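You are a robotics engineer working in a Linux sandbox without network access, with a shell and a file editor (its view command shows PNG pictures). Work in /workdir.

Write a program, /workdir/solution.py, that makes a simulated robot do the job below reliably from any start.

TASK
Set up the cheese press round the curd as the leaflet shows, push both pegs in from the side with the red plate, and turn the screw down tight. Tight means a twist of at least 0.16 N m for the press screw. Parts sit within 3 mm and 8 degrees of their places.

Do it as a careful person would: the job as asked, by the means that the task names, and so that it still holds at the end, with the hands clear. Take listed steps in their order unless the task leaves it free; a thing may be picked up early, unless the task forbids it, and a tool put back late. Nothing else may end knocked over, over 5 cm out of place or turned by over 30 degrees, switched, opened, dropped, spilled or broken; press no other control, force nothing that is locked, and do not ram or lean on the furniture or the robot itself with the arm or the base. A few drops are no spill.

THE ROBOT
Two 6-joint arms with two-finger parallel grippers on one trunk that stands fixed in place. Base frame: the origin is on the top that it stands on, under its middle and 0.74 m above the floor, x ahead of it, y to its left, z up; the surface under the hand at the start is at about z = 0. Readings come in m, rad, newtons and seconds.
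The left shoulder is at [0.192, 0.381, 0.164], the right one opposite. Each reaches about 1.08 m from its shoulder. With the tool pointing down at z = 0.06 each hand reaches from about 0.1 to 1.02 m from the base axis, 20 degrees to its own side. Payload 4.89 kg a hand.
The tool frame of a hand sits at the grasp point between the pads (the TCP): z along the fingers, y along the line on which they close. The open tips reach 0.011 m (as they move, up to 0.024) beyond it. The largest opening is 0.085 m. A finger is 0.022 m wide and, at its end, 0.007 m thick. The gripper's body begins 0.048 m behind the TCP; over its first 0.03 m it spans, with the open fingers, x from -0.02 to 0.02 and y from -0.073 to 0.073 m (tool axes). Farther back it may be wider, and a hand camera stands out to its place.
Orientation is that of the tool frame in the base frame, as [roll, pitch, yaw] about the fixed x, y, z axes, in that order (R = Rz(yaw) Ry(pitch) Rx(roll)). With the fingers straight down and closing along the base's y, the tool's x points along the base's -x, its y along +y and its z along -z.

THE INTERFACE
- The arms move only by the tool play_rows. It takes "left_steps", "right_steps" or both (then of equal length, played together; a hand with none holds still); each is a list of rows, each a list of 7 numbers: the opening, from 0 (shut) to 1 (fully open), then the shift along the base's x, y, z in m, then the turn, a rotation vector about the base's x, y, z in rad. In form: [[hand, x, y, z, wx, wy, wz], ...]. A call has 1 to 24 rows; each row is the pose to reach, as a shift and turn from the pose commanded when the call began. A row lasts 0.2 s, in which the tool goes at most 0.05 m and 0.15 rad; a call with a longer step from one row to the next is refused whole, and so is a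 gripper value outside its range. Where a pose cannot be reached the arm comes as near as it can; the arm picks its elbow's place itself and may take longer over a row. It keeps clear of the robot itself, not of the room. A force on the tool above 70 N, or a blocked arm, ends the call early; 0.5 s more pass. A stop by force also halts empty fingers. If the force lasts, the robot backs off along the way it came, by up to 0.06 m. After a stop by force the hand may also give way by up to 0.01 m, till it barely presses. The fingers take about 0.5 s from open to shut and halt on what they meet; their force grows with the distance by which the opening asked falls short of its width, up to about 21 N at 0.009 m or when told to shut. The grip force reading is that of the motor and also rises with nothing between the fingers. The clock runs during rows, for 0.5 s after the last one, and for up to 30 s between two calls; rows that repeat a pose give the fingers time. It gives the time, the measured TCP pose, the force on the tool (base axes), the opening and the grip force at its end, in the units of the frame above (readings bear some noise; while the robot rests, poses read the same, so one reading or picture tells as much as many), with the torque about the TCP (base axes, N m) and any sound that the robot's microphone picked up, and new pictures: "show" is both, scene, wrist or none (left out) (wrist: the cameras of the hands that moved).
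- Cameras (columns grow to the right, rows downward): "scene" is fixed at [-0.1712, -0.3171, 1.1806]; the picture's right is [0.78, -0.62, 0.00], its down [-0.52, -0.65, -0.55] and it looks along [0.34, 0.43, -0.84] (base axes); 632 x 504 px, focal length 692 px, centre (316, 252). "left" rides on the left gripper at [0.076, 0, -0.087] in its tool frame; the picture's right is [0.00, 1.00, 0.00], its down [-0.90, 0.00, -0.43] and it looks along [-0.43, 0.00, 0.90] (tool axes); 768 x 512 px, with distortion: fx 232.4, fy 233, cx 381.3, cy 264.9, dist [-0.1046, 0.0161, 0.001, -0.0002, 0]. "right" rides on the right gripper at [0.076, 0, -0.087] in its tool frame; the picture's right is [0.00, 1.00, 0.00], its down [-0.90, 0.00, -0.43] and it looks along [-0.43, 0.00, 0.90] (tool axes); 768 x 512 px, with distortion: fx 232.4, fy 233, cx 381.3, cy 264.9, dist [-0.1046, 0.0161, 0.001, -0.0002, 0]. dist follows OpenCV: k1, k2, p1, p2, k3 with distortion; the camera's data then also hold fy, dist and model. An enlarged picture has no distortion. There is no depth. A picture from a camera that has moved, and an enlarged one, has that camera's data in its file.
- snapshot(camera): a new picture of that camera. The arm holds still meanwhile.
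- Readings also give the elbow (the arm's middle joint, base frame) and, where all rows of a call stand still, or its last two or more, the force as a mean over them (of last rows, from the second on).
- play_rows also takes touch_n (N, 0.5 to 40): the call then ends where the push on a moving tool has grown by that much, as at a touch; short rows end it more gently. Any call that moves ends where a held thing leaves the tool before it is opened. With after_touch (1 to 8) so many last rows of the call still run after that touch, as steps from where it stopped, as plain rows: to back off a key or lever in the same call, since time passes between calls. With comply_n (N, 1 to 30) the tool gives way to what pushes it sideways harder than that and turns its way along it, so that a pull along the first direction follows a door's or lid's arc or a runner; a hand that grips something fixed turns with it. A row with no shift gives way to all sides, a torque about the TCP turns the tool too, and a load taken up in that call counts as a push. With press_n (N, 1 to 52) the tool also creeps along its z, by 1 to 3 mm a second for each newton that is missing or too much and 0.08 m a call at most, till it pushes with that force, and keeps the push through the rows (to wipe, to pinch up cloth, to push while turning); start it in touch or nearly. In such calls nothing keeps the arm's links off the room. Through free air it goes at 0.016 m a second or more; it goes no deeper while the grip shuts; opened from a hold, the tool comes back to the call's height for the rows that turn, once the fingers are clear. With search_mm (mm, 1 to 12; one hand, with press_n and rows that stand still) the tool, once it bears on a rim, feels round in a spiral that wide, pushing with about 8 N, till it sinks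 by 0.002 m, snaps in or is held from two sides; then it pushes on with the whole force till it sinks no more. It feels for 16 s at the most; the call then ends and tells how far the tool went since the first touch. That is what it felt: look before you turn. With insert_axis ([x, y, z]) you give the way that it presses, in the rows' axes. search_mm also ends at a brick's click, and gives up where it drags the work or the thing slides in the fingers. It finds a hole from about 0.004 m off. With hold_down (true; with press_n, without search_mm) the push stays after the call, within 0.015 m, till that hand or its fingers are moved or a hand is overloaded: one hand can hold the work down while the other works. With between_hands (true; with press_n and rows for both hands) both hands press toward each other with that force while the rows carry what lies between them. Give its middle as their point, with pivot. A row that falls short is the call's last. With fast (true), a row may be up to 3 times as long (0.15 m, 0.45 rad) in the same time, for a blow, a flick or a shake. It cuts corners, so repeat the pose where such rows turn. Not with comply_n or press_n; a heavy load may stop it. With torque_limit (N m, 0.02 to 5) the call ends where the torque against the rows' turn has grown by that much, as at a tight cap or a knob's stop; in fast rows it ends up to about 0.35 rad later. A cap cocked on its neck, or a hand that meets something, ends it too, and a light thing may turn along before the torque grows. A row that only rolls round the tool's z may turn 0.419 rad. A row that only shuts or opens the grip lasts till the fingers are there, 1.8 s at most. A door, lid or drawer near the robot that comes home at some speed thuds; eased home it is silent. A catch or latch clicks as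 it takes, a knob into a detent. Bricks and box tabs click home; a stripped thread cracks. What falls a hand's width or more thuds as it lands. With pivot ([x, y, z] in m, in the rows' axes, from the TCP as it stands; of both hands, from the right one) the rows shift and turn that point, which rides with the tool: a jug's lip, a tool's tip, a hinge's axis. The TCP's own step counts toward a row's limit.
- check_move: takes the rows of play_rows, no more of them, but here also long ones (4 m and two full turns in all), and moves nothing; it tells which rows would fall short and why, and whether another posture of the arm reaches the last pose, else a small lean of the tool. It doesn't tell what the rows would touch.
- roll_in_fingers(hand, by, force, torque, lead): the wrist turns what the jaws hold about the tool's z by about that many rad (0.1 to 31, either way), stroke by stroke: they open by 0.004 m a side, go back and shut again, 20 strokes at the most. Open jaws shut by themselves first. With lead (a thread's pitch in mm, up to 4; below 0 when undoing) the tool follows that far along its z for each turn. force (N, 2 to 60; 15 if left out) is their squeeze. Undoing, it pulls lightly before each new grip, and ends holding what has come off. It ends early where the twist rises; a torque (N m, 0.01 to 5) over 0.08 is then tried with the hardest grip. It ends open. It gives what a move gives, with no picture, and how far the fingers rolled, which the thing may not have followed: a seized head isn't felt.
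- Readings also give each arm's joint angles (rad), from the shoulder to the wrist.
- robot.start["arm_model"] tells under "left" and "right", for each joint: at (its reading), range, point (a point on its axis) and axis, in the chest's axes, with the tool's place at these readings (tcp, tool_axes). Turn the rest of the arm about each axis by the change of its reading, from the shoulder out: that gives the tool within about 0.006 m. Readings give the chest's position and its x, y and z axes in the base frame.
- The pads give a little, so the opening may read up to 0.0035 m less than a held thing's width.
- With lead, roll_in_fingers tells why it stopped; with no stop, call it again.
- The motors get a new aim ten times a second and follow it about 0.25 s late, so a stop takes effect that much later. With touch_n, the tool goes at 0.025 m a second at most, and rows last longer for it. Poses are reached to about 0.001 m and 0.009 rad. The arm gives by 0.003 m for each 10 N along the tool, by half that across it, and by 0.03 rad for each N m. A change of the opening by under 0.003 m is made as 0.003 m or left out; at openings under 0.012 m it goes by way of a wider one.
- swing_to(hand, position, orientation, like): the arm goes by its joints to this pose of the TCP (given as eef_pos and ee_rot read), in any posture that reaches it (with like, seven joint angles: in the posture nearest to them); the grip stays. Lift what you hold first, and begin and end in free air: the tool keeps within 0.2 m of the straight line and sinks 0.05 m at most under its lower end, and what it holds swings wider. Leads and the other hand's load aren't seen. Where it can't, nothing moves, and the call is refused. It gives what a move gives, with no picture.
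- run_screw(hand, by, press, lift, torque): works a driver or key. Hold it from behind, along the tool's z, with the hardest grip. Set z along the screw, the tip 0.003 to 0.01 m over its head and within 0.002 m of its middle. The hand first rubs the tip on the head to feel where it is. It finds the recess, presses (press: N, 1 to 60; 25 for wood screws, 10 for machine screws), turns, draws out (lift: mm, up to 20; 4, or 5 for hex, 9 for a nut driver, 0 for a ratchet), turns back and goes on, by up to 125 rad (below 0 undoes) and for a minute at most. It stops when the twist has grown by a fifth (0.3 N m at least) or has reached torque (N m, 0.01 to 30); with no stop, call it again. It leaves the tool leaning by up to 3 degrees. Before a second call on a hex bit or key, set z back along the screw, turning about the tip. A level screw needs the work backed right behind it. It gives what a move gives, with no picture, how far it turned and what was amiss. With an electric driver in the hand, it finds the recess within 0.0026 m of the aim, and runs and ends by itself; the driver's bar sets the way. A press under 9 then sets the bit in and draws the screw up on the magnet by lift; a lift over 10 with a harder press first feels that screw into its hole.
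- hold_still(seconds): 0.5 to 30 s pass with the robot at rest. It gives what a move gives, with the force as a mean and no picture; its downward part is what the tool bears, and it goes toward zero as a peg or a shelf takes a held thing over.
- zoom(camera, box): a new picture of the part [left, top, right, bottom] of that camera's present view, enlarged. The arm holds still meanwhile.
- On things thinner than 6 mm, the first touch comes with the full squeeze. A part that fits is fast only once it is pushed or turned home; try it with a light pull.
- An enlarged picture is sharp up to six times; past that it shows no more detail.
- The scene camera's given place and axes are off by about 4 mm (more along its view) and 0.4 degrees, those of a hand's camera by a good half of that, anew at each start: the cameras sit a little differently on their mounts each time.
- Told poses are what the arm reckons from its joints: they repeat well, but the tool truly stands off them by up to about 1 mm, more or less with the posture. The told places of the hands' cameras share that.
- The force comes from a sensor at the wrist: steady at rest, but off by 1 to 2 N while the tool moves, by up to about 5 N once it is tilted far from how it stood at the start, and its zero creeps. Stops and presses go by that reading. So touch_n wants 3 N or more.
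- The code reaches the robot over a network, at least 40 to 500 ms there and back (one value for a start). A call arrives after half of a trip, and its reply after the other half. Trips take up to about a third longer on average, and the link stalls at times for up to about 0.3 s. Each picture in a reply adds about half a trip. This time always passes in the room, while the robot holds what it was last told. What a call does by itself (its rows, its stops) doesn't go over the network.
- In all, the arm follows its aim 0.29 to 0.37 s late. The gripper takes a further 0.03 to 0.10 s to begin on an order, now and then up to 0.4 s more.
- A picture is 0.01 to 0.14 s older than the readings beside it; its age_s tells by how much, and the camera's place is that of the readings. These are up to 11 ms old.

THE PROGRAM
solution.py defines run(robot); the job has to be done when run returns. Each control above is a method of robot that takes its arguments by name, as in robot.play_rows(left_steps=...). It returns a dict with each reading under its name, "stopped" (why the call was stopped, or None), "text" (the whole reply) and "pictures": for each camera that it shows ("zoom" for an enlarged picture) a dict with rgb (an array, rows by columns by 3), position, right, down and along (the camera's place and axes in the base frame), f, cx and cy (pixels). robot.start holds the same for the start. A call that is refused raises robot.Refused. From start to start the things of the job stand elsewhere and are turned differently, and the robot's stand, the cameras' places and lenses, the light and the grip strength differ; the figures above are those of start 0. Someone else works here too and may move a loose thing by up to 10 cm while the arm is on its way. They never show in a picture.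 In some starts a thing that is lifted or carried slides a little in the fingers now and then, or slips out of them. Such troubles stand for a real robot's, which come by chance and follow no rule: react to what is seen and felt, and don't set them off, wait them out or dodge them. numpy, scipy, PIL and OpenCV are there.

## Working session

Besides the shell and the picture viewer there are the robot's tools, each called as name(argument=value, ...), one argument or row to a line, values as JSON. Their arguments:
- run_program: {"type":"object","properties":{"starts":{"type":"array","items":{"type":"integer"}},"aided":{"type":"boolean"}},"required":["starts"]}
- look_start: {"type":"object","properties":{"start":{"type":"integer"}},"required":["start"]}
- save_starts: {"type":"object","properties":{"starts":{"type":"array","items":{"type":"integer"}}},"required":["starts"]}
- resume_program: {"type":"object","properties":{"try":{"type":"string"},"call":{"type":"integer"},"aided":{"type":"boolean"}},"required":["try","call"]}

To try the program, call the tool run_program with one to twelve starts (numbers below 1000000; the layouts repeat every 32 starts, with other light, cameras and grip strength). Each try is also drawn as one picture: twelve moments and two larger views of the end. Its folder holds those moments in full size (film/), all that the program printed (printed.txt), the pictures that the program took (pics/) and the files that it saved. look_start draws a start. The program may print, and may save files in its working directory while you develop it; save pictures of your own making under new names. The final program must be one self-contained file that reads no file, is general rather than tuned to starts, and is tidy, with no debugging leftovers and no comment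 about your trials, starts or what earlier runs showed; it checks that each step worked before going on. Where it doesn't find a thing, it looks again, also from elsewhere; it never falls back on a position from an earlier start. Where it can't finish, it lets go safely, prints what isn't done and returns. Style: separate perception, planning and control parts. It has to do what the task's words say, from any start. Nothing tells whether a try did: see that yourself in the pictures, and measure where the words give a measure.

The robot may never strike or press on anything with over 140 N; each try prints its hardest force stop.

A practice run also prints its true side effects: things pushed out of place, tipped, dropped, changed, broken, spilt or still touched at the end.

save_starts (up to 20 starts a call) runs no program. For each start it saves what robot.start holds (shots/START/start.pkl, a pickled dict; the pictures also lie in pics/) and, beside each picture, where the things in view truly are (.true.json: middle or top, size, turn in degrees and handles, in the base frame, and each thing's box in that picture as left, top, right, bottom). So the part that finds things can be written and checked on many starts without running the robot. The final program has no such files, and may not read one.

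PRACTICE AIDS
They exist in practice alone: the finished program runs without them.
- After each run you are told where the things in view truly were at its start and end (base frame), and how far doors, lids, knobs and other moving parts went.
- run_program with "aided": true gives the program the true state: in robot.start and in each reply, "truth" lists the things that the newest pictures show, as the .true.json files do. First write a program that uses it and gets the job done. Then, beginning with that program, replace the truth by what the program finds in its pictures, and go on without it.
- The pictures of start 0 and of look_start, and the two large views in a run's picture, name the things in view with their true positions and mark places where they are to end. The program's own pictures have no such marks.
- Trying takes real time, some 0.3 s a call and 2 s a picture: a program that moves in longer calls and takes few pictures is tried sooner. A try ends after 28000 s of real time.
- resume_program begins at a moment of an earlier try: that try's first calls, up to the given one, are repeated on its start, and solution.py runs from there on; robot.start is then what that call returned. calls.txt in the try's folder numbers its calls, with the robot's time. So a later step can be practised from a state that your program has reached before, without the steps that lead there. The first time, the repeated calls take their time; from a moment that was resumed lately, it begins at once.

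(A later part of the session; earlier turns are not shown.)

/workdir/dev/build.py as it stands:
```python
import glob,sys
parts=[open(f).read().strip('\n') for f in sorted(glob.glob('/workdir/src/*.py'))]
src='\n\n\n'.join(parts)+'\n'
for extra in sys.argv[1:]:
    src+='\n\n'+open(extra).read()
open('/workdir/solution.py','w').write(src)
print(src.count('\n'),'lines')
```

```bash
cd /workdir; python dev/build.py; cat src/40_scene.py src/70_looking.py
```

```text
2865 lines
# ======================================================================================
# Perception: what is known of the table
# ======================================================================================

OPEN_PADS = Body([Block((-0.011, 0.04255, -0.027), (0.011, 0.04915, 0.0104), place=turn(Z, a)) for a in (0, np.pi)],
                 spacing=1.5 * MM)


class Thing:
    """A thing of a known kind. T is its pose, or None while it is in a hand or its whereabouts are unknown.

    A part that sits in the press is `fitted`; `side` then tells the two posts and the two pegs apart."""

    def __init__(self, kind):
        self.kind, self.body = kind, BODIES[kind]
        self.T, self.held, self.fitted, self.side = None, False, False, 0

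    @property
    def middle(self):
        return apply(self.T, self.body.middle)

    @property
    def corners(self):
        return corners_of(self.body, self.T)


class Scene:
    """The kit's parts, the other known things, and a map of whatever else stands on the table."""

    LOW, HIGH, CELL = np.array([-0.1, -0.95, 0.0]), np.array([0.7, 0.9, 0.4]), 0.005
    WALL = 0.715

    def __init__(self, bases):
        self.parts = [Thing(kind) for kind in KIT]
        self.bystanders = [Thing(kind) for kind in BYSTANDERS]
        self.base = self.parts[0]
        self.bases, self.stand = bases, stand_capsules(bases)
        self.left_edge = 0.45
        self.heights = self.clutter = None

    def known(self, ignore=()):
        return [thing for thing in self.parts + self.bystanders if thing.T is not None and thing not in ignore]

    def scenery(self, ignore=()):
        return [(thing.body, thing.T) for thing in self.known(ignore)]

    def of_kind(self, *kinds):
        return [thing for thing in self.parts + self.bystanders if thing.kind in kinds]

    def missing(self):
        return [part for part in self.parts if part.T is None and not part.held]

    def loose(self):
        return [part for part in self.parts[1:] if part.T is not None and not part.fitted]

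    def fitted(self, kind, side=0):
        return next((part for part in self.parts if part.fitted and part.kind == kind and part.side == side), None)

    def press(self):
        return [self.base] + [part for part in self.parts if part.fitted]

    def move_press(self, T):
        """Puts the base at a new pose, together with all that sits on it."""
        change = T @ inverse(self.base.T)
        for part in self.press():
            part.T = change @ part.T

    def distance(self, points, within, ignore=()):
        """How far points are from things, the wall and the doorway beside the table; a lower bound beyond `within`."""
        flat = points.reshape(-1, 3)
        within = np.broadcast_to(within, points.shape[:-1]).ravel()
        free = np.minimum(self.WALL - flat[:, 0], np.maximum(flat[:, 0] - 0.03, self.left_edge + 0.12 - flat[:, 1]))
        low = np.flatnonzero(flat[:, 2] < 0.29 + within)
        if self.clutter is not None:
            cells = (flat[low] - self.LOW) / self.CELL
            free[low] = np.minimum(free[low], ndimage.map_coordinates(self.clutter, cells.T, order=1, mode="nearest"))
        for thing in self.known(ignore):
            offset = flat[low] - thing.middle
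            near = low[np.einsum("ij,ij->i", offset, offset) < (thing.body.radius + within[low]) ** 2]
            if len(near):
                free[near] = np.minimum(free[near], thing.body.depth(apply(inverse(thing.T), flat[near]), within[near]))
        return free.reshape(points.shape[:-1])

    # ---- finding things anew

    def find(self, things, views, least, low=LOW, high=HIGH, propped=False):
        """Looks in the views for those of the things whose whereabouts are unknown."""
        things = [thing for thing in things if thing.T is None and not thing.held]
        kinds = [thing.kind for thing in things]
        for sighting in find_things(views, kinds, self.known(), low[:2], high[:2], least, propped) if things else ():
            next(thing for thing in things if thing.kind == sighting.kind and thing.T is None).T = sighting.T

    def take_stock(self, views):
        """Finds all things in views of the whole table: first the plainest, which serve to align the cameras."""
        for thing in self.known():
            thing.T = None
        self.find(self.of_kind("base", "hoop", "dish", "drainer", "holder", "saucer"), views, 0.58)
        landmarks = {thing: resting_guess(thing.kind, thing.T) for thing in self.known()}
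        if len(landmarks) > 2:
            fit_edges(list(landmarks.values()), views, (), (5 * MM, 2.5 * MM, 1.5 * MM), list({view.camera for view in views}))
        for thing, guess in landmarks.items():
            thing.T = guess.T
        self.find(self.of_kind("leaflet", "beam", "base"), views, 0.55)
        for least in (0.65, 0.52):
            self.find(self.parts + self.bystanders, views, least)
        self.map_rest(views)

    def face_base(self, views):
        """Turns the base's pose so that the red plate is on its -y side; tells whether the views leave no doubt of that."""
        poses = [self.base.T, self.base.T @ turn(Z, np.pi)]
        red = [red_plate_seen(T, views, self.scenery([self.base])) for T in poses]
        self.base.T = poses[int(np.argmax(red))]
        return max(red) > 0.6 + 4 * min(red)

    def map_rest(self, views):
        """Maps the table's left edge and all that is not among the known things."""
        self.left_edge, heights = map_table(views, self.known(), self.LOW[:2], self.HIGH[:2], self.CELL)
        self.set_clutter(heights)

    def set_clutter(self, heights):
        """Takes heights over the table's cells as obstacles, except where known things stand."""
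        covered = np.zeros(heights.shape, np.uint8)
        for thing in self.known():
            cells = np.round((apply(thing.T, skin_of(thing.kind)[0]) - self.LOW) / self.CELL).astype(np.int32)
            cv2.fillConvexPoly(covered, cv2.convexHull(cells[:, [1, 0]].copy()), 1)
        self.heights = np.where(ndimage.binary_dilation(covered, iterations=3), 0, heights)
        levels = np.arange(0, self.HIGH[2], self.CELL, np.float32)
        squared = np.ones((*heights.shape, len(levels)), np.float32)
        for z in levels[levels < self.heights.max()]:
            beside = (ndimage.distance_transform_edt(self.heights <= z) * self.CELL).astype(np.float32)
            np.minimum(squared, beside[..., None] ** 2 + np.maximum(levels - z, 0) ** 2, out=squared)
        self.clutter = np.sqrt(squared) - self.CELL / 2

    # ---- keeping known things up to date

    def refit(self, thing, views, spread=0.01, give=1.0, load=(), least=DOUBTFUL):
        """Fits a thing from its last pose, keeps the result if it is believable, and gives its score."""
        give *= 6 if leans(thing.kind, thing.T) and not thing.fitted else 1
        scenery, moves = self.scenery([thing]) + list(load), []
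        if thing.kind == "screw":
            moves = [tipped(degrees, Z) for degrees in (15, 30, 45)]
        elif thing.kind == "peg" and thing.fitted:
            moves = [shift(k * 0.005 * Z) for k in range(-4, 5) if k]
        sighting = unless_bettered(track(thing.kind, thing.T, views, scenery, spread, give),
                                   [settle(thing.kind, thing.T @ move, views, scenery, spread, give) for move in moves])
        score = max(sighting.score, sighting.support - 0.3)
        if score > least:
            if thing is self.base:
                self.move_press(sighting.T)
            thing.T = sighting.T
        return score

    def relocate(self, thing, views):
        """Looks for a loose thing at and near its last pose; tells whether it was found."""
        scenery, middle = self.scenery([thing]), thing.middle[:2]
        best = best_of([polish(settle(thing.kind, thing.T, views, scenery), views, scenery)]
                       + find_things(views, [thing.kind], self.known([thing]), middle - 0.25, middle + 0.25, DOUBTFUL))
        if best.score > DOUBTFUL:
            thing.T = best.T
        return best.score > DOUBTFUL

    def relocate_press(self, views, load=()):
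        """Looks for the base, with all that sits on it, at and near its last pose; tells whether it was found."""
        last, others = self.base.T, self.known(self.press())
        riders = [(part.body, inverse(last) @ part.T) for part in self.press()[1:]]
        layers = Layers(views, [unexplained(view, others) for view in views], last[:2, 3] - 0.3, last[:2, 3] + 0.3)

        def fit(T, *spreads):
            for spread in spreads:
                scenery = self.scenery(self.press()) + list(load) + [(body, T @ rider) for body, rider in riders]
                sighting = track("base", T, views, scenery, spread)
                T = sighting.T
            return sighting

        starts = [T if T[:3, 0] @ last[:3, 0] > 0 else T @ turn(Z, np.pi)
                  for _, T, *_ in candidates(layers, "base", rests_of("base")[0], 4)]
        best = unless_bettered(fit(last, 0.003), [fit(T, 0.01, 0.003) for T in [last] + starts])
        if best.score > DOUBTFUL:
            self.move_press(best.T)
        return best.score > DOUBTFUL

    def calibrate(self, camera, carrier, views):
        """Fits a camera's mount to views of the base and of the open pads; tells whether the result is sound."""
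        before = camera.correction
        base = resting_guess("base", self.base.T)
        pads = Guess(OPEN_PADS, np.eye(4), [0.4 * MM, 0.1 * MM, 0.5 * MM, 0.002, 0.002, 0.002], np.eye(4), carrier)
        fit_edges([base, pads], views, self.scenery([self.base]), (6 * MM, 3 * MM, 1.5 * MM, MM, 0.6 * MM), [camera])
        if base.support < SURE:
            camera.correction = before
            return False
        self.move_press(base.T)
        return True

    def review(self, views, low=LOW, high=HIGH):
        """Brings up to date what fresh views show of a region: things may have been moved, knocked or dropped."""
        def showing(thing):
            near = nearest_views(views, thing.kind, thing.T, self.scenery([thing]), 4)
            return near if len(near) > 1 and np.all((thing.middle > low) & (thing.middle < high)) else []

        def colours_agree(thing, least):
            return colour_match(thing.kind, thing.T, showing(thing), self.scenery([thing])) > least

        if self.base.T is not None and showing(self.base) and self.refit(self.base, showing(self.base), 0.003, least=SURE) < SURE:
            self.relocate_press(views)
        for part in self.press()[:0:-1]:
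            covered = part.kind in ("drainer", "curd", "follower") and part is not self.press()[-1]
            if covered or not showing(part):
                continue
            if part.kind in ("beam", "peg", "screw"):
                self.refit(part, showing(part), 0.002, 3 if part.kind == "screw" else 0.5)
            if not colours_agree(part, 0.25) and track(part.kind, part.T, showing(part), self.scenery([part]), MM).support < 0.45:
                part.T, part.fitted = None, False
        doubted = {}
        for thing in self.known(self.press()):
            if showing(thing) and self.refit(thing, showing(thing)) < 0.6:
                doubted[thing] = thing.T if colours_agree(thing, 0.5) else None
                thing.T = None
        for least, propped in ((0.65, False), (0.6, True), (0.52, False)):
            self.find(self.missing() + [thing for thing in doubted if thing in self.bystanders], views, least, low, high, propped)
        for thing, T in doubted.items():
            if thing.T is None and T is not None and all(overlap(Sighting(thing.kind, T), o) < 0.1 for o in self.known()):
                thing.T = T
        if self.heights is not None:
            self.set_clutter(self.heights)
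# ======================================================================================
# Control: moving the cameras to look
# ======================================================================================

# Postures from which an arm's camera covers its half of the table: pan, the wrist's reach, and the hand's pitch.
SURVEY = ((0.85, 0.27, 0.0), (0.5, 0.38, 0.1), (0.15, 0.44, 0.15), (0.15, 0.2, 0.0), (-0.45, 0.4, 0.15),
          (-0.75, 0.17, 0.0), (-1.35, 0.24, 0.0))
SECOND_SURVEY = ((0.7, 0.4, 0.3), (0.55, 0.15, -0.3), (0.3, 0.3, -0.4), (-0.15, 0.42, -0.1), (-0.3, 0.25, -0.4),
                 (-0.9, 0.35, -0.2), (-1.25, 0.17, -0.4))


def facing(direction, yaw):
    """The tool's orientation in which its camera sees along a direction, clear of the fingers."""
    return frame((0, 0, 0), direction, [np.cos(yaw), np.sin(yaw), 0]) @ turn(X, -0.33) @ inverse(CAMERA_MOUNT)


def travel_to_any(arm, tools):
    """Goes to the first of the poses that the arm can take with room to spare; tells whether there was one."""
    tools = np.array(tools)
    q = arm.kinematics.solve(tools)
    out_from_column = np.linalg.norm((arm.kinematics.chain(q)["knuckle"] - arm.kinematics.base)[:, :2], axis=1)
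    easy = (arm.mover(arm.gap, arm.load).room(q) > 0.012) & (np.abs(q[:, 0]) < 1.7) & (out_from_column > 0.22)
    return any(arm.travel(T) for T in tools[easy][:3])


def go_to_viewpoint(arm, target, far, tilt, azimuth, yaw=0.0):
    """Goes to see a target from about this side; the angles count from the direction in which the arm reaches."""
    heading = np.arctan2(*(target - arm.kinematics.base)[1::-1])
    ahead, wanted = apply(turn(Z, heading), X), apply(turn(Z, heading + azimuth) @ turn(Y, tilt), Z)
    return travel_to_any(arm, [
        shift(target + (far + more) * unit(wanted + lean * ahead)) @ facing(-wanted - lean * ahead, heading - np.pi / 2 + yaw + twist)
        for lean, more, twist in itertools.product((0, -0.4, 0.4, -0.8), (0, 0.07), (0, -0.6, 0.6, -1.3, 1.3))])


def look_at_shoulder(arm, pan):
    """Views of the table round the arm's column, where its shoulder will swing, taken with the first joint at `pan`."""
    kinematics, views = arm.kinematics, []
    for far in (0.42, 0.22):
        chain = {name: v[0] for name, v in kinematics.chain(kinematics.from_polar(np.array([[pan, far, 0.45, 0, 0, 0]]))).items()}
        sight = kinematics.base * [1, 1, 0] + 0.2 * chain["side"] + 0.08 * chain["link"] - chain["knuckle"]
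        turns = [facing(sight, np.arctan2(chain["link"][1], chain["link"][0]) + yaw) for yaw in (-1.57, -0.8, -2.4)]
        if travel_to_any(arm, [pose(R[:3, :3], chain["knuckle"] + kinematics.hand * R[:3, 2]) for R in turns]):
            views.append(arm.look())
    return views


def survey_with(arm, postures):
    kinematics, views = arm.kinematics, []
    for pan, far, pitch in postures:
        if arm.travel(kinematics.forward(kinematics.from_polar(np.array([[pan, far, 0.42, 0, 0, pan]]))[0]) @ turn(Y, pitch)):
            views.append(arm.look())
    return views


def survey(rig, postures):
    """Views of the whole table."""
    views = []
    for arm in sorted(rig.arms, key=lambda arm: -arm.joints[0]):
        arm.other.park()
        views += survey_with(arm, postures[::1 if arm.joints[0] > -0.3 else -1])
    return views


def first_survey(rig):
    """Views of the whole table, taken so that no shoulder swings before standing posts have been looked for."""
    scene, views = rig.scene, [arm.look() for arm in rig.arms]
    pans = {arm: arm.joints[0] for arm in rig.arms}
    early = views + [view for arm in rig.arms for view in look_at_shoulder(arm, pans[arm])]
    scene.find(scene.of_kind("post"), early, 0.45)
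    for arm in sorted(rig.arms, key=lambda arm: -pans[arm]):
        arm.other.park()
        for pan in np.arange(pans[arm] + 0.7, 0.6, 0.7):
            early += look_at_shoulder(arm, pan)
            scene.find(scene.of_kind("post"), early, 0.45)
        views += survey_with(arm, SURVEY)
    return views


def look_round(rig, spot, radius=0.2):
    """Views of a spot and what lies round it, from several sides."""
    spot, views = np.array([*spot[:2], min(spot[2], 0.1)]), []
    points = spot + radius * np.array([X, -X, Y, -Y])
    for arm in sorted(rig.arms, key=lambda arm: abs(np.linalg.norm(spot - arm.kinematics.base) - 0.45)):
        if len(views) < 3:
            arm.other.park()
            for tilt, azimuth in ((0.5, 1.6), (0.0, 0.0), (0.5, -1.6), (0.45, np.pi)):
                if go_to_viewpoint(arm, spot, 0.38, tilt, azimuth):
                    views.append(arm.look(points))
    return views


def look_again(rig, spot):
    """Brings the scene up to date round a spot, and over the whole table if a part is then missing."""
    scene = rig.scene
    views = look_round(rig, spot)
    scene.review(views, np.maximum(spot - [0.3, 0.3, 1], scene.LOW), np.minimum(spot + [0.3, 0.3, 1], scene.HIGH))
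    if scene.missing():
        search_table(rig, views)


def search_table(rig, views):
    """Looks over the whole table, twice if need be, for what is missing; `views` are still valid ones."""
    for postures in (SURVEY, SECOND_SURVEY):
        views = views + survey(rig, postures)
        rig.scene.review(views)
        if not rig.scene.missing():
            break
    rig.scene.map_rest(views)


def calibrate(arm):
    """Finds how the arm's camera truly sits, from views of its finger pads and of the base; gives those of the base."""
    scene = arm.rig.scene
    arm.other.park()
    for _ in range(2):
        views = []
        for far, tilt, azimuth, yaw in ((0.27, 0.05, 0, 1.5), (0.3, 0.55, -1.6, 0), (0.3, 0.55, 1.6, 0), (0.27, 0.05, 0, -1.5)):
            if go_to_viewpoint(arm, scene.base.middle, far, tilt, azimuth, yaw):
                views.append(arm.look(scene.base.corners, 0.012))
        pads = arm.look(corners_of(OPEN_PADS, arm.tool), 0.003)
        pads.screens = []
        if len(views) < 2 or scene.calibrate(arm.camera, arm.name, views + [pads]):
            return views
        look_again(arm.rig, scene.base.middle)
    return []


def find_red_plate(rig):
    """Looks at the base's long sides till it is plain which of them bears the red plate."""
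    scene, views = rig.scene, []
    for tilt, arm in itertools.product((0.8, 0.45), sorted(rig.arms, key=lambda arm: -arm.joints[0])):
        arm.other.park()
        reach = scene.base.middle - arm.kinematics.base
        for side in (-1, 1):
            outward = side * scene.base.T[:3, 1]
            azimuth = np.arctan2(np.cross(reach, outward)[2], reach @ outward)
            if go_to_viewpoint(arm, scene.base.middle, 0.3, tilt, azimuth):
                views.append(arm.look(scene.base.corners, 0.012))
        if views and scene.refit(scene.base, views, 0.003) < SURE:
            raise Trouble("the base is not where it was seen", scene.base.middle)
        if scene.face_base(views):
            return
    raise Trouble("the red plate was not seen on the base", scene.base.middle)


def explore(rig):
    """Finds the kit and all else on the table, and calibrates the cameras."""
    scene, views = rig.scene, first_survey(rig)
    scene.take_stock(views)
    if scene.missing():
        views += survey(rig, SECOND_SURVEY)
        scene.take_stock(views)
    if scene.base.T is None:
        raise Unfinished("the base was not found")
    scene.face_base(views)
    if not scene.face_base([view for arm in sorted(rig.arms, key=lambda arm: -arm.joints[0]) for view in calibrate(arm)]):
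        find_red_plate(rig)
    for thing in scene.known([scene.base]):
        scene.refit(thing, nearest_views(views, thing.kind, thing.T, scene.scenery([thing])), 0.004)
```

```bash
cd /workdir; cat src/50_kinematics.py src/52_routes.py src/60_arm.py
```

```text
# ======================================================================================
# Planning: kinematics
# ======================================================================================


class Kinematics:
    """Closed-form kinematics of one arm; the left arm is the mirror image of the right."""

    JOINTS = [0, 1, 3, 4, 5, 6]

    def __init__(self, model, chest):
        point = np.array(model["point"])[self.JOINTS] + chest
        axis = np.array(model["axis"])[self.JOINTS]
        self.mirror = np.array([1.0, np.sign(axis[0, 2]), 1.0])
        self.limits = np.array(model["range"])[self.JOINTS] + [0.04, -0.04]
        self.base = point[0]
        across = axis[1] * self.mirror[1]
        self.shoulder_offset, self.elbow_offset, _, self.wrist_offset = (point[1:5] - self.base) @ across
        self.upper_arm = np.linalg.norm(np.cross(point[2] - point[1], across))
        self.forearm = np.linalg.norm(np.cross(point[3] - point[2], across))
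        self.wrist = abs((point[5] - point[4]) @ axis[4])
        self.hand = abs((np.array(model["tcp"]) + chest - point[4]) @ axis[5])

    def chain(self, q):
        """For rows of joint angles: named points and directions of the arm, and the tool's poses."""
        q = np.atleast_2d(q)
        cos, sin = (lambda a: np.cos(a)[:, None]), (lambda a: np.sin(a)[:, None])
        out, side = cos(q[:, 0]) * X + sin(q[:, 0]) * Y, cos(q[:, 0]) * Y - sin(q[:, 0]) * X
        pitch, lean = q[:, 1] + q[:, 2] - q[:, 3], q[:, 4] - np.pi / 2
        link = cos(pitch) * out - sin(pitch) * Z
        tool_z = -cos(lean) * (sin(pitch) * out + cos(pitch) * Z) - sin(lean) * side
        tool_x = -cos(q[:, 5]) * link - sin(q[:, 5]) * np.cross(tool_z, link)
        elbow = self.upper_arm * (sin(q[:, 1]) * out + cos(q[:, 1]) * Z)
        wrist = elbow + self.forearm * (sin(q[:, 1] + q[:, 2]) * out + cos(q[:, 1] + q[:, 2]) * Z)
        knuckle = wrist + self.wrist_offset * side + self.wrist * link
        side, link, tool_z, tool_x, elbow, wrist, knuckle = (
            v * self.mirror for v in (side, link, tool_z, tool_x, elbow, wrist, knuckle))
        T = np.tile(np.eye(4), (len(q), 1, 1))
        T[:, :3] = np.stack([tool_x, np.cross(tool_z, tool_x), tool_z, self.base + knuckle + self.hand * tool_z], -1)
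        return dict(side=side, link=link, elbow=self.base + elbow, wrist=self.base + wrist,
                    knuckle=self.base + knuckle, tool=T)

    def forward(self, q):
        return self.chain(q)["tool"][0]

    def solve(self, poses):
        """Joint angles, elbow up, for one or more tool poses; NaN where there are none."""
        T = np.reshape(poses, (-1, 4, 4))
        tool_x, tool_z = T[:, :3, 0] * self.mirror, T[:, :3, 2] * self.mirror
        knuckle = (T[:, :3, 3] - self.base) * self.mirror - self.hand * tool_z
        dot = lambda a, b: np.sum(a * b, -1)
        with np.errstate(invalid="ignore", divide="ignore"):
            pan = wrap(np.arctan2(knuckle[:, 1], knuckle[:, 0])
                       - np.arcsin(self.wrist_offset / np.hypot(knuckle[:, 0], knuckle[:, 1])))
            out = np.outer(np.cos(pan), X) + np.outer(np.sin(pan), Y)
            lean = np.arcsin(np.clip(-dot(tool_z, np.cross(Z, out)), -1, 1))
            pitch = np.arctan2(-dot(tool_z, out), -tool_z[:, 2])
            link = np.cos(pitch)[:, None] * out - np.outer(np.sin(pitch), Z)
            wrist = knuckle - self.wrist * link
            roll = np.arctan2(-dot(tool_x, np.cross(tool_z, link)), -dot(tool_x, link))
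        q = self.from_polar(np.column_stack([pan, dot(wrist, out), wrist[:, 2], pitch, lean, roll]))
        return q if np.ndim(poses) == 3 else q[0]

    def to_polar(self, q):
        """A posture as pan, the wrist's reach and height, and the hand's pitch, lean and roll."""
        lengths, angles = np.array([self.upper_arm, self.forearm]), np.array([q[1], q[1] + q[2]])
        return np.array([q[0], lengths @ np.sin(angles), lengths @ np.cos(angles), q[1] + q[2] - q[3],
                         q[4] - np.pi / 2, q[5]])

    def from_polar(self, rows):
        pan, far, high, pitch, lean, roll = rows.T
        with np.errstate(invalid="ignore"):
            elbow = np.arccos((far ** 2 + high ** 2 - self.upper_arm ** 2 - self.forearm ** 2)
                              / (2 * self.upper_arm * self.forearm))
            shoulder = np.arctan2(far, high) - np.arctan2(self.forearm * np.sin(elbow),
                                                          self.upper_arm + self.forearm * np.cos(elbow))
            q = np.column_stack([pan, shoulder, elbow, shoulder + elbow - pitch, lean + np.pi / 2, roll])
            allowed = np.all((q > self.limits[:, 0]) & (q < self.limits[:, 1]), 1) & (np.abs(pan) < 2.2)
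            regular = (elbow > 0.3) & (elbow < 2.76) & (np.abs(lean) < 1.25) & (far + self.wrist * np.cos(pitch) > 0.09)
        q[~(allowed & regular)] = np.nan
        return q

    def sweep(self, a, b):
        """Closely spaced joint angles from one polar posture to another."""
        travel = np.abs(b - a) @ [max(a[1], b[1]) + 0.2, 1, 1, 0.35, 0.35, 0.12]
        return self.from_polar(a + np.linspace(0, 1, int(travel / 0.012) + 2)[:, None] * (b - a))
# ======================================================================================
# Planning: clearance and routes
# ======================================================================================

Load = namedtuple("Load", "thing T")

# With less room than this, a pose or route is a last resort.
SCANT = 0.003


def within_berth(free, berth):
    """The room beside a part of the robot; all the berth counts as scant room, for the arm may well be let in there."""
    over, band = free - LEAST_BERTH + SCANT, berth - LEAST_BERTH + SCANT
    return over - np.clip(over, 0, band) * (1 - SCANT / band)


@lru_cache(None)
def load_spheres(kind):
    points = BODIES[kind].skin(7 * MM)[0]
    points = points[np.linspace(0, len(points) - 1, min(len(points), 140)).astype(int)]
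    return np.column_stack([points, np.zeros(len(points)), np.full(len(points), 0.5 * MM)])


class Mover:
    """One arm with a given opening and load, checked against the scene."""

    LINK_SPHERES = (4, 12, 4, 12, 5, 4, 4)
    LINK_MARGINS = np.repeat([0.004, 0.01, 0.012, 0.012, 0.012, 0.012, 0.012], LINK_SPHERES)

    def __init__(self, scene, kinematics, gap, load=None, ignore=(), others=()):
        self.scene, self.kinematics, self.others = scene, kinematics, list(others)
        self.ignore = set(ignore) | ({load.thing} if load else set())
        self.hand = hand_spheres(round(gap / MM))
        self.robot_spheres = sum(self.LINK_SPHERES) + len(self.hand)
        if load:
            carried = load_spheres(load.thing.kind)
            self.hand = np.vstack([self.hand, np.column_stack([apply(load.T, carried[:, :3]), carried[:, 3:]])])

    def spheres(self, q):
        """Centres (pose, sphere, 3), radii and margins of the spheres that stand for arm, hand and load."""
        centres, radii = [], []
        for (start, end, radius), n in zip(arm_capsules(self.kinematics, q), self.LINK_SPHERES):
            centres.append(start[:, None] + np.linspace(0, 1, n)[:, None] * (end - start)[:, None])
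            radii += [radius] * n
        tool = self.kinematics.chain(q)["tool"]
        centres.append(np.einsum("nij,sj->nsi", tool[:, :3, :3], self.hand[:, :3]) + tool[:, None, :3, 3])
        return (np.concatenate(centres, 1), np.append(radii, self.hand[:, 3]),
                np.append(self.LINK_MARGINS, self.hand[:, 4]))

    def room(self, q, floor=1.0):
        """For rows of joint angles: the room left beyond the margins; that over the table counts `floor` times."""
        q = np.atleast_2d(q)
        room = np.full(len(q), -1.0)
        usable = ~np.isnan(q).any(1)
        if not usable.any():
            return room
        centres, radii, margins = self.spheres(q[usable])
        needed = radii + margins
        free = self.scene.distance(centres, needed + 0.03, self.ignore) - needed
        free = np.minimum(free, floor * (centres[..., 2] - needed))
        links = np.cumsum(self.LINK_SPHERES)
        robot = np.arange(len(radii)) < self.robot_spheres

        def beside(spheres, gaps, berth):
            free[:, spheres] = np.minimum(free[:, spheres], within_berth(
                gaps - needed[spheres], np.where(robot[spheres], berth, LEAST_BERTH)))

        for capsule in self.scene.stand + self.others:
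            spheres = slice(0 if capsule in self.others else links[2], None)
            beside(spheres, capsule.depth(centres[:, spheres]), capsule.berth)
        inner, outer = slice(0, links[1]), slice(links[4], None)
        beside(outer, (np.linalg.norm(centres[:, outer, None] - centres[:, None, inner], axis=-1) - radii[inner]).min(2), OWN_BERTH)
        forearm, hand = slice(links[2], links[3]), slice(links[6], None)
        between = np.linalg.norm(centres[:, hand, None] - centres[:, None, forearm][:, :, 3::2], axis=-1)
        free[:, hand] = np.minimum(free[:, hand], between.min(2) - radii[links[2]] - needed[hand])
        room[usable] = free.min(1)
        return room

    def room_on(self, lines, leeway=0.0):
        """The least room on each line of tool poses; negative also where a joint would have to jump."""
        q = self.kinematics.solve(lines.reshape(-1, 4, 4)).reshape(*lines.shape[:2], 6)
        room = np.where(np.abs(np.diff(q, axis=1, prepend=q[:, :1])).max((1, 2)) < 0.5, 1.0, -1.0)
        for steps in (q[:, :1], q[:, 1:]):
            live = room >= 0
            if live.any() and steps.shape[1]:
                found = self.room(steps[live].reshape(-1, 6), 8).reshape(live.sum(), -1)
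                room[live] = np.minimum(room[live], found.min(1) + leeway)
        return room

    def route(self, start, goal, spare=(0.02, 0.009, SCANT, 0.0), thorough=True):
        """Legs (arrays of joint angles) that lead from one posture to another, low and with room to spare."""
        k = self.kinematics
        end_room = self.room([start, goal])

        def clear(legs, wanted):
            q = np.vstack(legs)
            if np.isnan(q).any():
                return False
            tool = k.chain(q)["tool"][:, :3, 3]
            limit = np.full(len(q), wanted)
            for end, room in zip((0, -1), end_room):
                away = np.linalg.norm(tool - tool[end], axis=1) + 0.1 * np.abs(q - q[end]).max(1)
                limit = np.minimum(limit, min(room, 0.004) - MM + 0.2 * np.maximum(away - 0.03, 0))
            return all((self.room(q[s]) >= limit[s]).all() for s in (slice(3, None, 6), slice(None)))

        def raised(c, high, far=None):
            c = c.copy()
            c[2] = max(c[2], high)
            c[1] = min(c[1] if far is None else far, np.sqrt(max(0.79 ** 2 - c[2] ** 2, 0)))
            return c

        def candidates(a, b):
            heights = min(a[2], b[2]) + np.array([0.04, 0.08, 0.12, 0.16, 0.2, 0.25, 0.3, 0.36])
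            for high in heights:
                yield [a, raised(a, high), raised(b, high), b]
            for high, far in itertools.product(heights[1::2], (0.35, 0.5, 0.22)):
                yield [a, raised(a, high), raised(a, high, far), raised(b, high, far), raised(b, high), b]
            rng = np.random.default_rng(0)
            for _ in range(40 * thorough):
                via = raised(a + rng.uniform(-0.2, 1.2, 6) * (b - a), rng.uniform(0.25, 0.5), rng.uniform(0.2, 0.6))
                yield [a, raised(a, a[2] + rng.uniform(0, 0.25)), via, raised(b, b[2] + rng.uniform(0, 0.25)), b]

        ends = k.to_polar(start), k.to_polar(goal)
        exits = [self.clear_above(end) for end in ends]
        for wanted in spare:
            for corners in itertools.chain([ends], candidates(*exits)):
                corners = [ends[0], *corners, ends[1]]
                legs = [k.sweep(c, d) for c, d in zip(corners, corners[1:]) if np.abs(c - d).max() > 1e-4]
                if not legs or clear(legs, wanted):
                    return legs
        return None

    def clear_above(self, polar):
        """A polar posture itself if the hand can rise from it, or else the nearest one beside it from which it can."""
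        steps = [np.zeros(6)] + [size * np.array([pan, far, 0, 0, 0, 0]) for size in (0.04, 0.08, 0.14)
                                 for pan, far in ((0, 1), (0, -1), (2, 0), (-2, 0), (1.5, 1), (-1.5, 1), (1.5, -1), (-1.5, -1))]
        least = min(self.room(self.kinematics.from_polar(polar[None]))[0], 0.004) - MM
        for step in steps:
            rise = np.array([0, 0, np.clip(0.35 - polar[2], 0, 0.16), 0, 0, 0])
            way = np.vstack([np.linspace(polar, polar + step, 6), np.linspace(polar + step, polar + step + rise, 7)])
            if self.room(self.kinematics.from_polar(way)).min() >= least:
                return polar + step
        return polar
# ======================================================================================
# Control: the arms
# ======================================================================================


class Trouble(Exception):
    """A step did not go as planned; `where` is the spot that wants a new look."""

    def __init__(self, what, where=None):
        super().__init__(what)
        self.where = where


class OutOfReach(Trouble):
    """The robot would not take an arm where it was asked to go."""


class Slipped(Trouble):
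    """A part has left the hand."""


class Unfinished(Exception):
    """The job can't be brought to its end."""


class Arm:
    """One arm with its gripper and camera. `aim` is the pose that its last command leads to."""

    # Angles of the first joint that take the arm out of the other one's way, the best first.
    PARKING = (-1.0, -1.3, -0.7, -0.4, -0.1, 0.2, 0.6)
    PARKING_FAR_OUT = (-2.15, -1.9, -1.6, -1.3, 0.3, 0.6)

    def __init__(self, rig, name):
        self.rig, self.name = rig, name
        self.kinematics = Kinematics(rig.state["arm_model"][name], rig.state["chest position"])
        self.camera = Camera(rig.state["pictures"][name])
        self.aim, self.opening = self.tool, FULL_GAP
        self.load, self.first_hold = None, None
        self.planned_parking, self.missed = None, []

    def reading(self, what):
        return np.array(self.rig.state[f"{self.name}_{what}"], float)

    @property
    def tool(self):
        return pose(Rotation.from_euler("xyz", self.reading("ee_rot")).as_matrix(), self.reading("eef_pos"))

    @property
    def joints(self):
        limits = self.kinematics.limits
        return np.clip(self.reading("joint angles")[Kinematics.JOINTS], limits[:, 0] + 1e-3, limits[:, 1] - 1e-3)

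    @property
    def gap(self):
        return float(self.reading("finger_gap"))

    @property
    def other(self):
        return next(arm for arm in self.rig.arms if arm is not self)

    def capsules(self, q=None):
        """The links and the hand's bulk as capsules."""
        q = self.joints if q is None else q
        T = self.kinematics.forward(q)
        hand = [((0, 0, -0.15), (0, 0, -0.1), 0.043), ((0, -0.045, -0.07), (0, 0.045, -0.07), 0.03),
                ((0, -0.04, -0.01), (0, 0.04, -0.01), 0.03), ((-0.04, 0, -0.1), (0.085, 0, -0.1), 0.028)]
        rods = arm_capsules(self.kinematics, q) + [(apply(T, a), apply(T, b), r) for a, b, r in hand]
        return [Capsule(*rod, OTHER_BERTH) for rod in rods]

    def mover(self, gap, load, ignore=()):
        """This arm in the scene, with the other one where it stands or is about to be parked."""
        return Mover(self.rig.scene, self.kinematics, gap, load, ignore, self.other.capsules(self.other.planned_parking))

    def play(self, poses, **options):
        """One call through these poses; gives why it stopped, or None."""
        rows = [[min(max(self.opening / FULL_GAP, 0.0), 1.0), *(T[:3, 3] - self.aim[:3, 3]), *rotvec_between(self.aim, T)]
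                for T in poses]
        settles = len(poses) > 1 and poses[-1] is poses[-2] and distance(self.aim, poses[-1]) > 1.5 * MM
        stopped = self.rig.call("play_rows", **{f"{self.name}_steps": np.array(rows).tolist()}, **options)["stopped"]
        if not stopped and not close_to(self.tool, poses[-1], 0.012, 0.1):
            stopped = "fell short"
        self.aim = self.tool if stopped else blend(poses[-1], self.tool, 0.6 * settles)
        return stopped

    def follow(self, legs, speed=1.0, **options):
        """Goes along legs of closely spaced poses, pausing at their ends; tells whether a touch ended it."""
        rows, last = [], self.aim
        for leg in legs:
            poses = [T for A, B in zip([last] + list(leg), leg) for T in line(A, B, 0.005 * speed, 0.02 * speed)]
            for T, after in zip(poses, poses[1:]):
                if (distance(last, after) > 0.044 * speed
                        or np.linalg.norm(rotvec_between(last, after)) > 0.135 * min(2 * speed, 1)):
                    rows.append(T)
                    last = T
            last = poses[-1]
            rows += [last, last]
        while rows:
            count = next(n for n in range(min(len(rows), 24), 0, -1)
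                         if all(np.linalg.norm(rotvec_between(self.aim, T)) < 2.8 for T in rows[:n]))
            way, rows = [self.aim] + rows[:count], rows[count:]
            stopped = self.play(way[1:], **options)
            unsteady = stopped and "left the tool" in stopped
            if unsteady:
                self.grip(self.opening)
            if self.load and self.gap < 2 * MM:
                raise self.lost()
            if stopped and "as much as was asked" in stopped:
                return True
            if unsteady:
                raise Trouble(f"the {self.name} hand's grip was unsteady")
            if stopped:
                where = self.tool[:3, 3]
                self.retrace(way)
                if stopped == "fell short":
                    raise OutOfReach(f"the {self.name} arm could not go all the way")
                raise Trouble(f"the {self.name} arm was stopped: {stopped}", where)
        return False

    def retrace(self, way):
        """Goes a few centimetres back along a way on which the arm was stopped."""
        way = way[:1] + [T for A, B in zip(way, way[1:]) for T in line(A, B, 0.01, 0.05)]
        reached = int(np.argmin([distance(T, self.aim) + 0.1 * np.linalg.norm(rotvec_between(T, self.aim)) for T in way]))
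        back = way[max(reached - 5, 0):reached + 1][::-1]
        self.play((line(self.aim, back[0], 0.02, 0.1) + back[1:])[:24])

    def go(self, T, speed=1.0, **options):
        return self.follow([[T]], speed, **options)

    def lost(self):
        """Notes that the load has left the hand."""
        thing, where = self.load.thing, apply(self.tool @ self.load.T, self.load.thing.body.middle)
        thing.held, self.load = False, None
        return Slipped(f"the {thing.kind} slipped out of the {self.name} hand", where)

    def grip(self, opening):
        """Sets the opening and waits for the fingers; a soft thing that gives way may end a call early."""
        self.opening = opening
        for _ in range(3):
            if not self.play([self.aim] * 3):
                break

    def route_to(self, T):
        q, mover = self.kinematics.solve(T), self.mover(self.gap, self.load)
        return mover.route(self.joints, q) if mover.room(q)[0] > -2 * MM else None

    def travel(self, T, speed=1.0):
        """Goes to a pose by a free route; tells whether it got there."""
        legs = self.route_to(T)
        if legs is not None:
            legs = [list(self.kinematics.chain(leg)["tool"][1:]) for leg in legs] or [[T]]
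            with suppress(OutOfReach):
                self.follow(legs[:-1] + [legs[-1][:-1] + [T]], speed)
                return True
        return False

    def move_to(self, T, speed=1.0):
        if not self.travel(T, speed):
            raise OutOfReach(f"the {self.name} arm found no free route")

    @contextmanager
    def heading_for(self, T):
        """If within this the arm does not get where it should, the pose is noted as one to avoid."""
        try:
            yield
        except OutOfReach:
            self.missed.append(T)
            raise

    def withdraw(self):
        """Backs the hand out of a tight spot, the way that gains most room without touching anything."""
        ways = [Z, -self.aim[:3, 2]] + ([(self.aim @ self.load.T)[:3, 2]] if self.load and self.load.thing.kind == "peg" else [])
        lines = slide(np.array([self.aim] * len(ways)), np.array(ways), np.linspace(0, STANDOFF, 11))
        rooms = self.mover(self.gap, self.load).room(self.kinematics.solve(lines.reshape(-1, 4, 4))).reshape(len(ways), -1)
        merit = np.where(np.cumprod(rooms > min(rooms[0, 0], 0) - 2.5 * MM, 1), np.minimum(rooms, 0.02), -1.0)
        merit += 0.05 * np.minimum(rooms.min(1, keepdims=True), 0)
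        way, step = np.unravel_index(np.argmax(merit), merit.shape)
        if step:
            with suppress(OutOfReach):
                self.go(lines[way, step], 0.12, touch_n=10)

    def parking(self, pans=PARKING):
        """The best posture out of the way that this arm can get to."""
        mover = Mover(self.rig.scene, self.kinematics, self.gap, self.load)
        for pan, (far, high) in itertools.product(pans, ((0.33, 0.42), (0.2, 0.45))):
            q = self.kinematics.from_polar(np.array([[pan, far, high, 0, 0, 0]]))[0]
            if mover.room(q)[0] > SCANT and mover.route(self.joints, q, (SCANT,), thorough=False) is not None:
                return q
        return self.joints

    def park(self, q=None):
        """Makes way for the other arm; tells whether it could."""
        q = self.parking() if q is None else q
        return np.abs(q - self.joints).max() < 0.03 or self.travel(self.kinematics.forward(q))

    def view(self, picture):
        screens = [(capsule, np.eye(4)) for capsule in self.rig.scene.stand]
        for arm in self.rig.arms:
            capsules = arm.capsules()
            screens += [(capsule, np.eye(4)) for capsule in (capsules[:4] if arm is self else capsules[:8] + capsules[10:])]
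            screens.append((gripper_body(round(arm.gap / MM)), arm.tool))
        return View(picture, self.camera, self.tool @ CAMERA_MOUNT, {arm.name: arm.tool for arm in self.rig.arms}, screens)

    def look(self, points=None, margin=0.008):
        """A view from the hand's camera: enlarged round the points, or else of all that lies clear of the fingers."""
        if points is not None:
            points = np.vstack([points + s * margin * axis for axis in np.eye(3) for s in (-1, 1)])
            points = apply(inverse(self.tool @ CAMERA_MOUNT), points)
        picture = self.rig.robot.zoom(camera=self.name, box=self.camera.box_round(points))["pictures"]["zoom"]
        if points is None:
            self.camera.learn_table(picture["rgb"])
        return self.view(picture)


class Rig:
    """The robot: its latest readings, both arms and the scene before it."""

    def __init__(self, robot):
        self.robot, self.state = robot, dict(robot.start)
        self.arms = [Arm(self, name) for name in ("left", "right")]
        self.scene = Scene([arm.kinematics.base for arm in self.arms])

    def call(self, control, **arguments):
        try:
            reply = getattr(self.robot, control)(**arguments)
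        except self.robot.Refused as refusal:
            raise Trouble(f"a move was refused: {refusal}") from refusal
        self.state.update(reply)
        return reply

    @contextmanager
    def arms_parked(self, pans):
        """Within this, each arm is planned as if the other one had made way."""
        for arm, q in [(arm, arm.parking(pans)) for arm in self.arms]:
            arm.planned_parking = q
        try:
            yield
        finally:
            for arm in self.arms:
                arm.planned_parking = None
```

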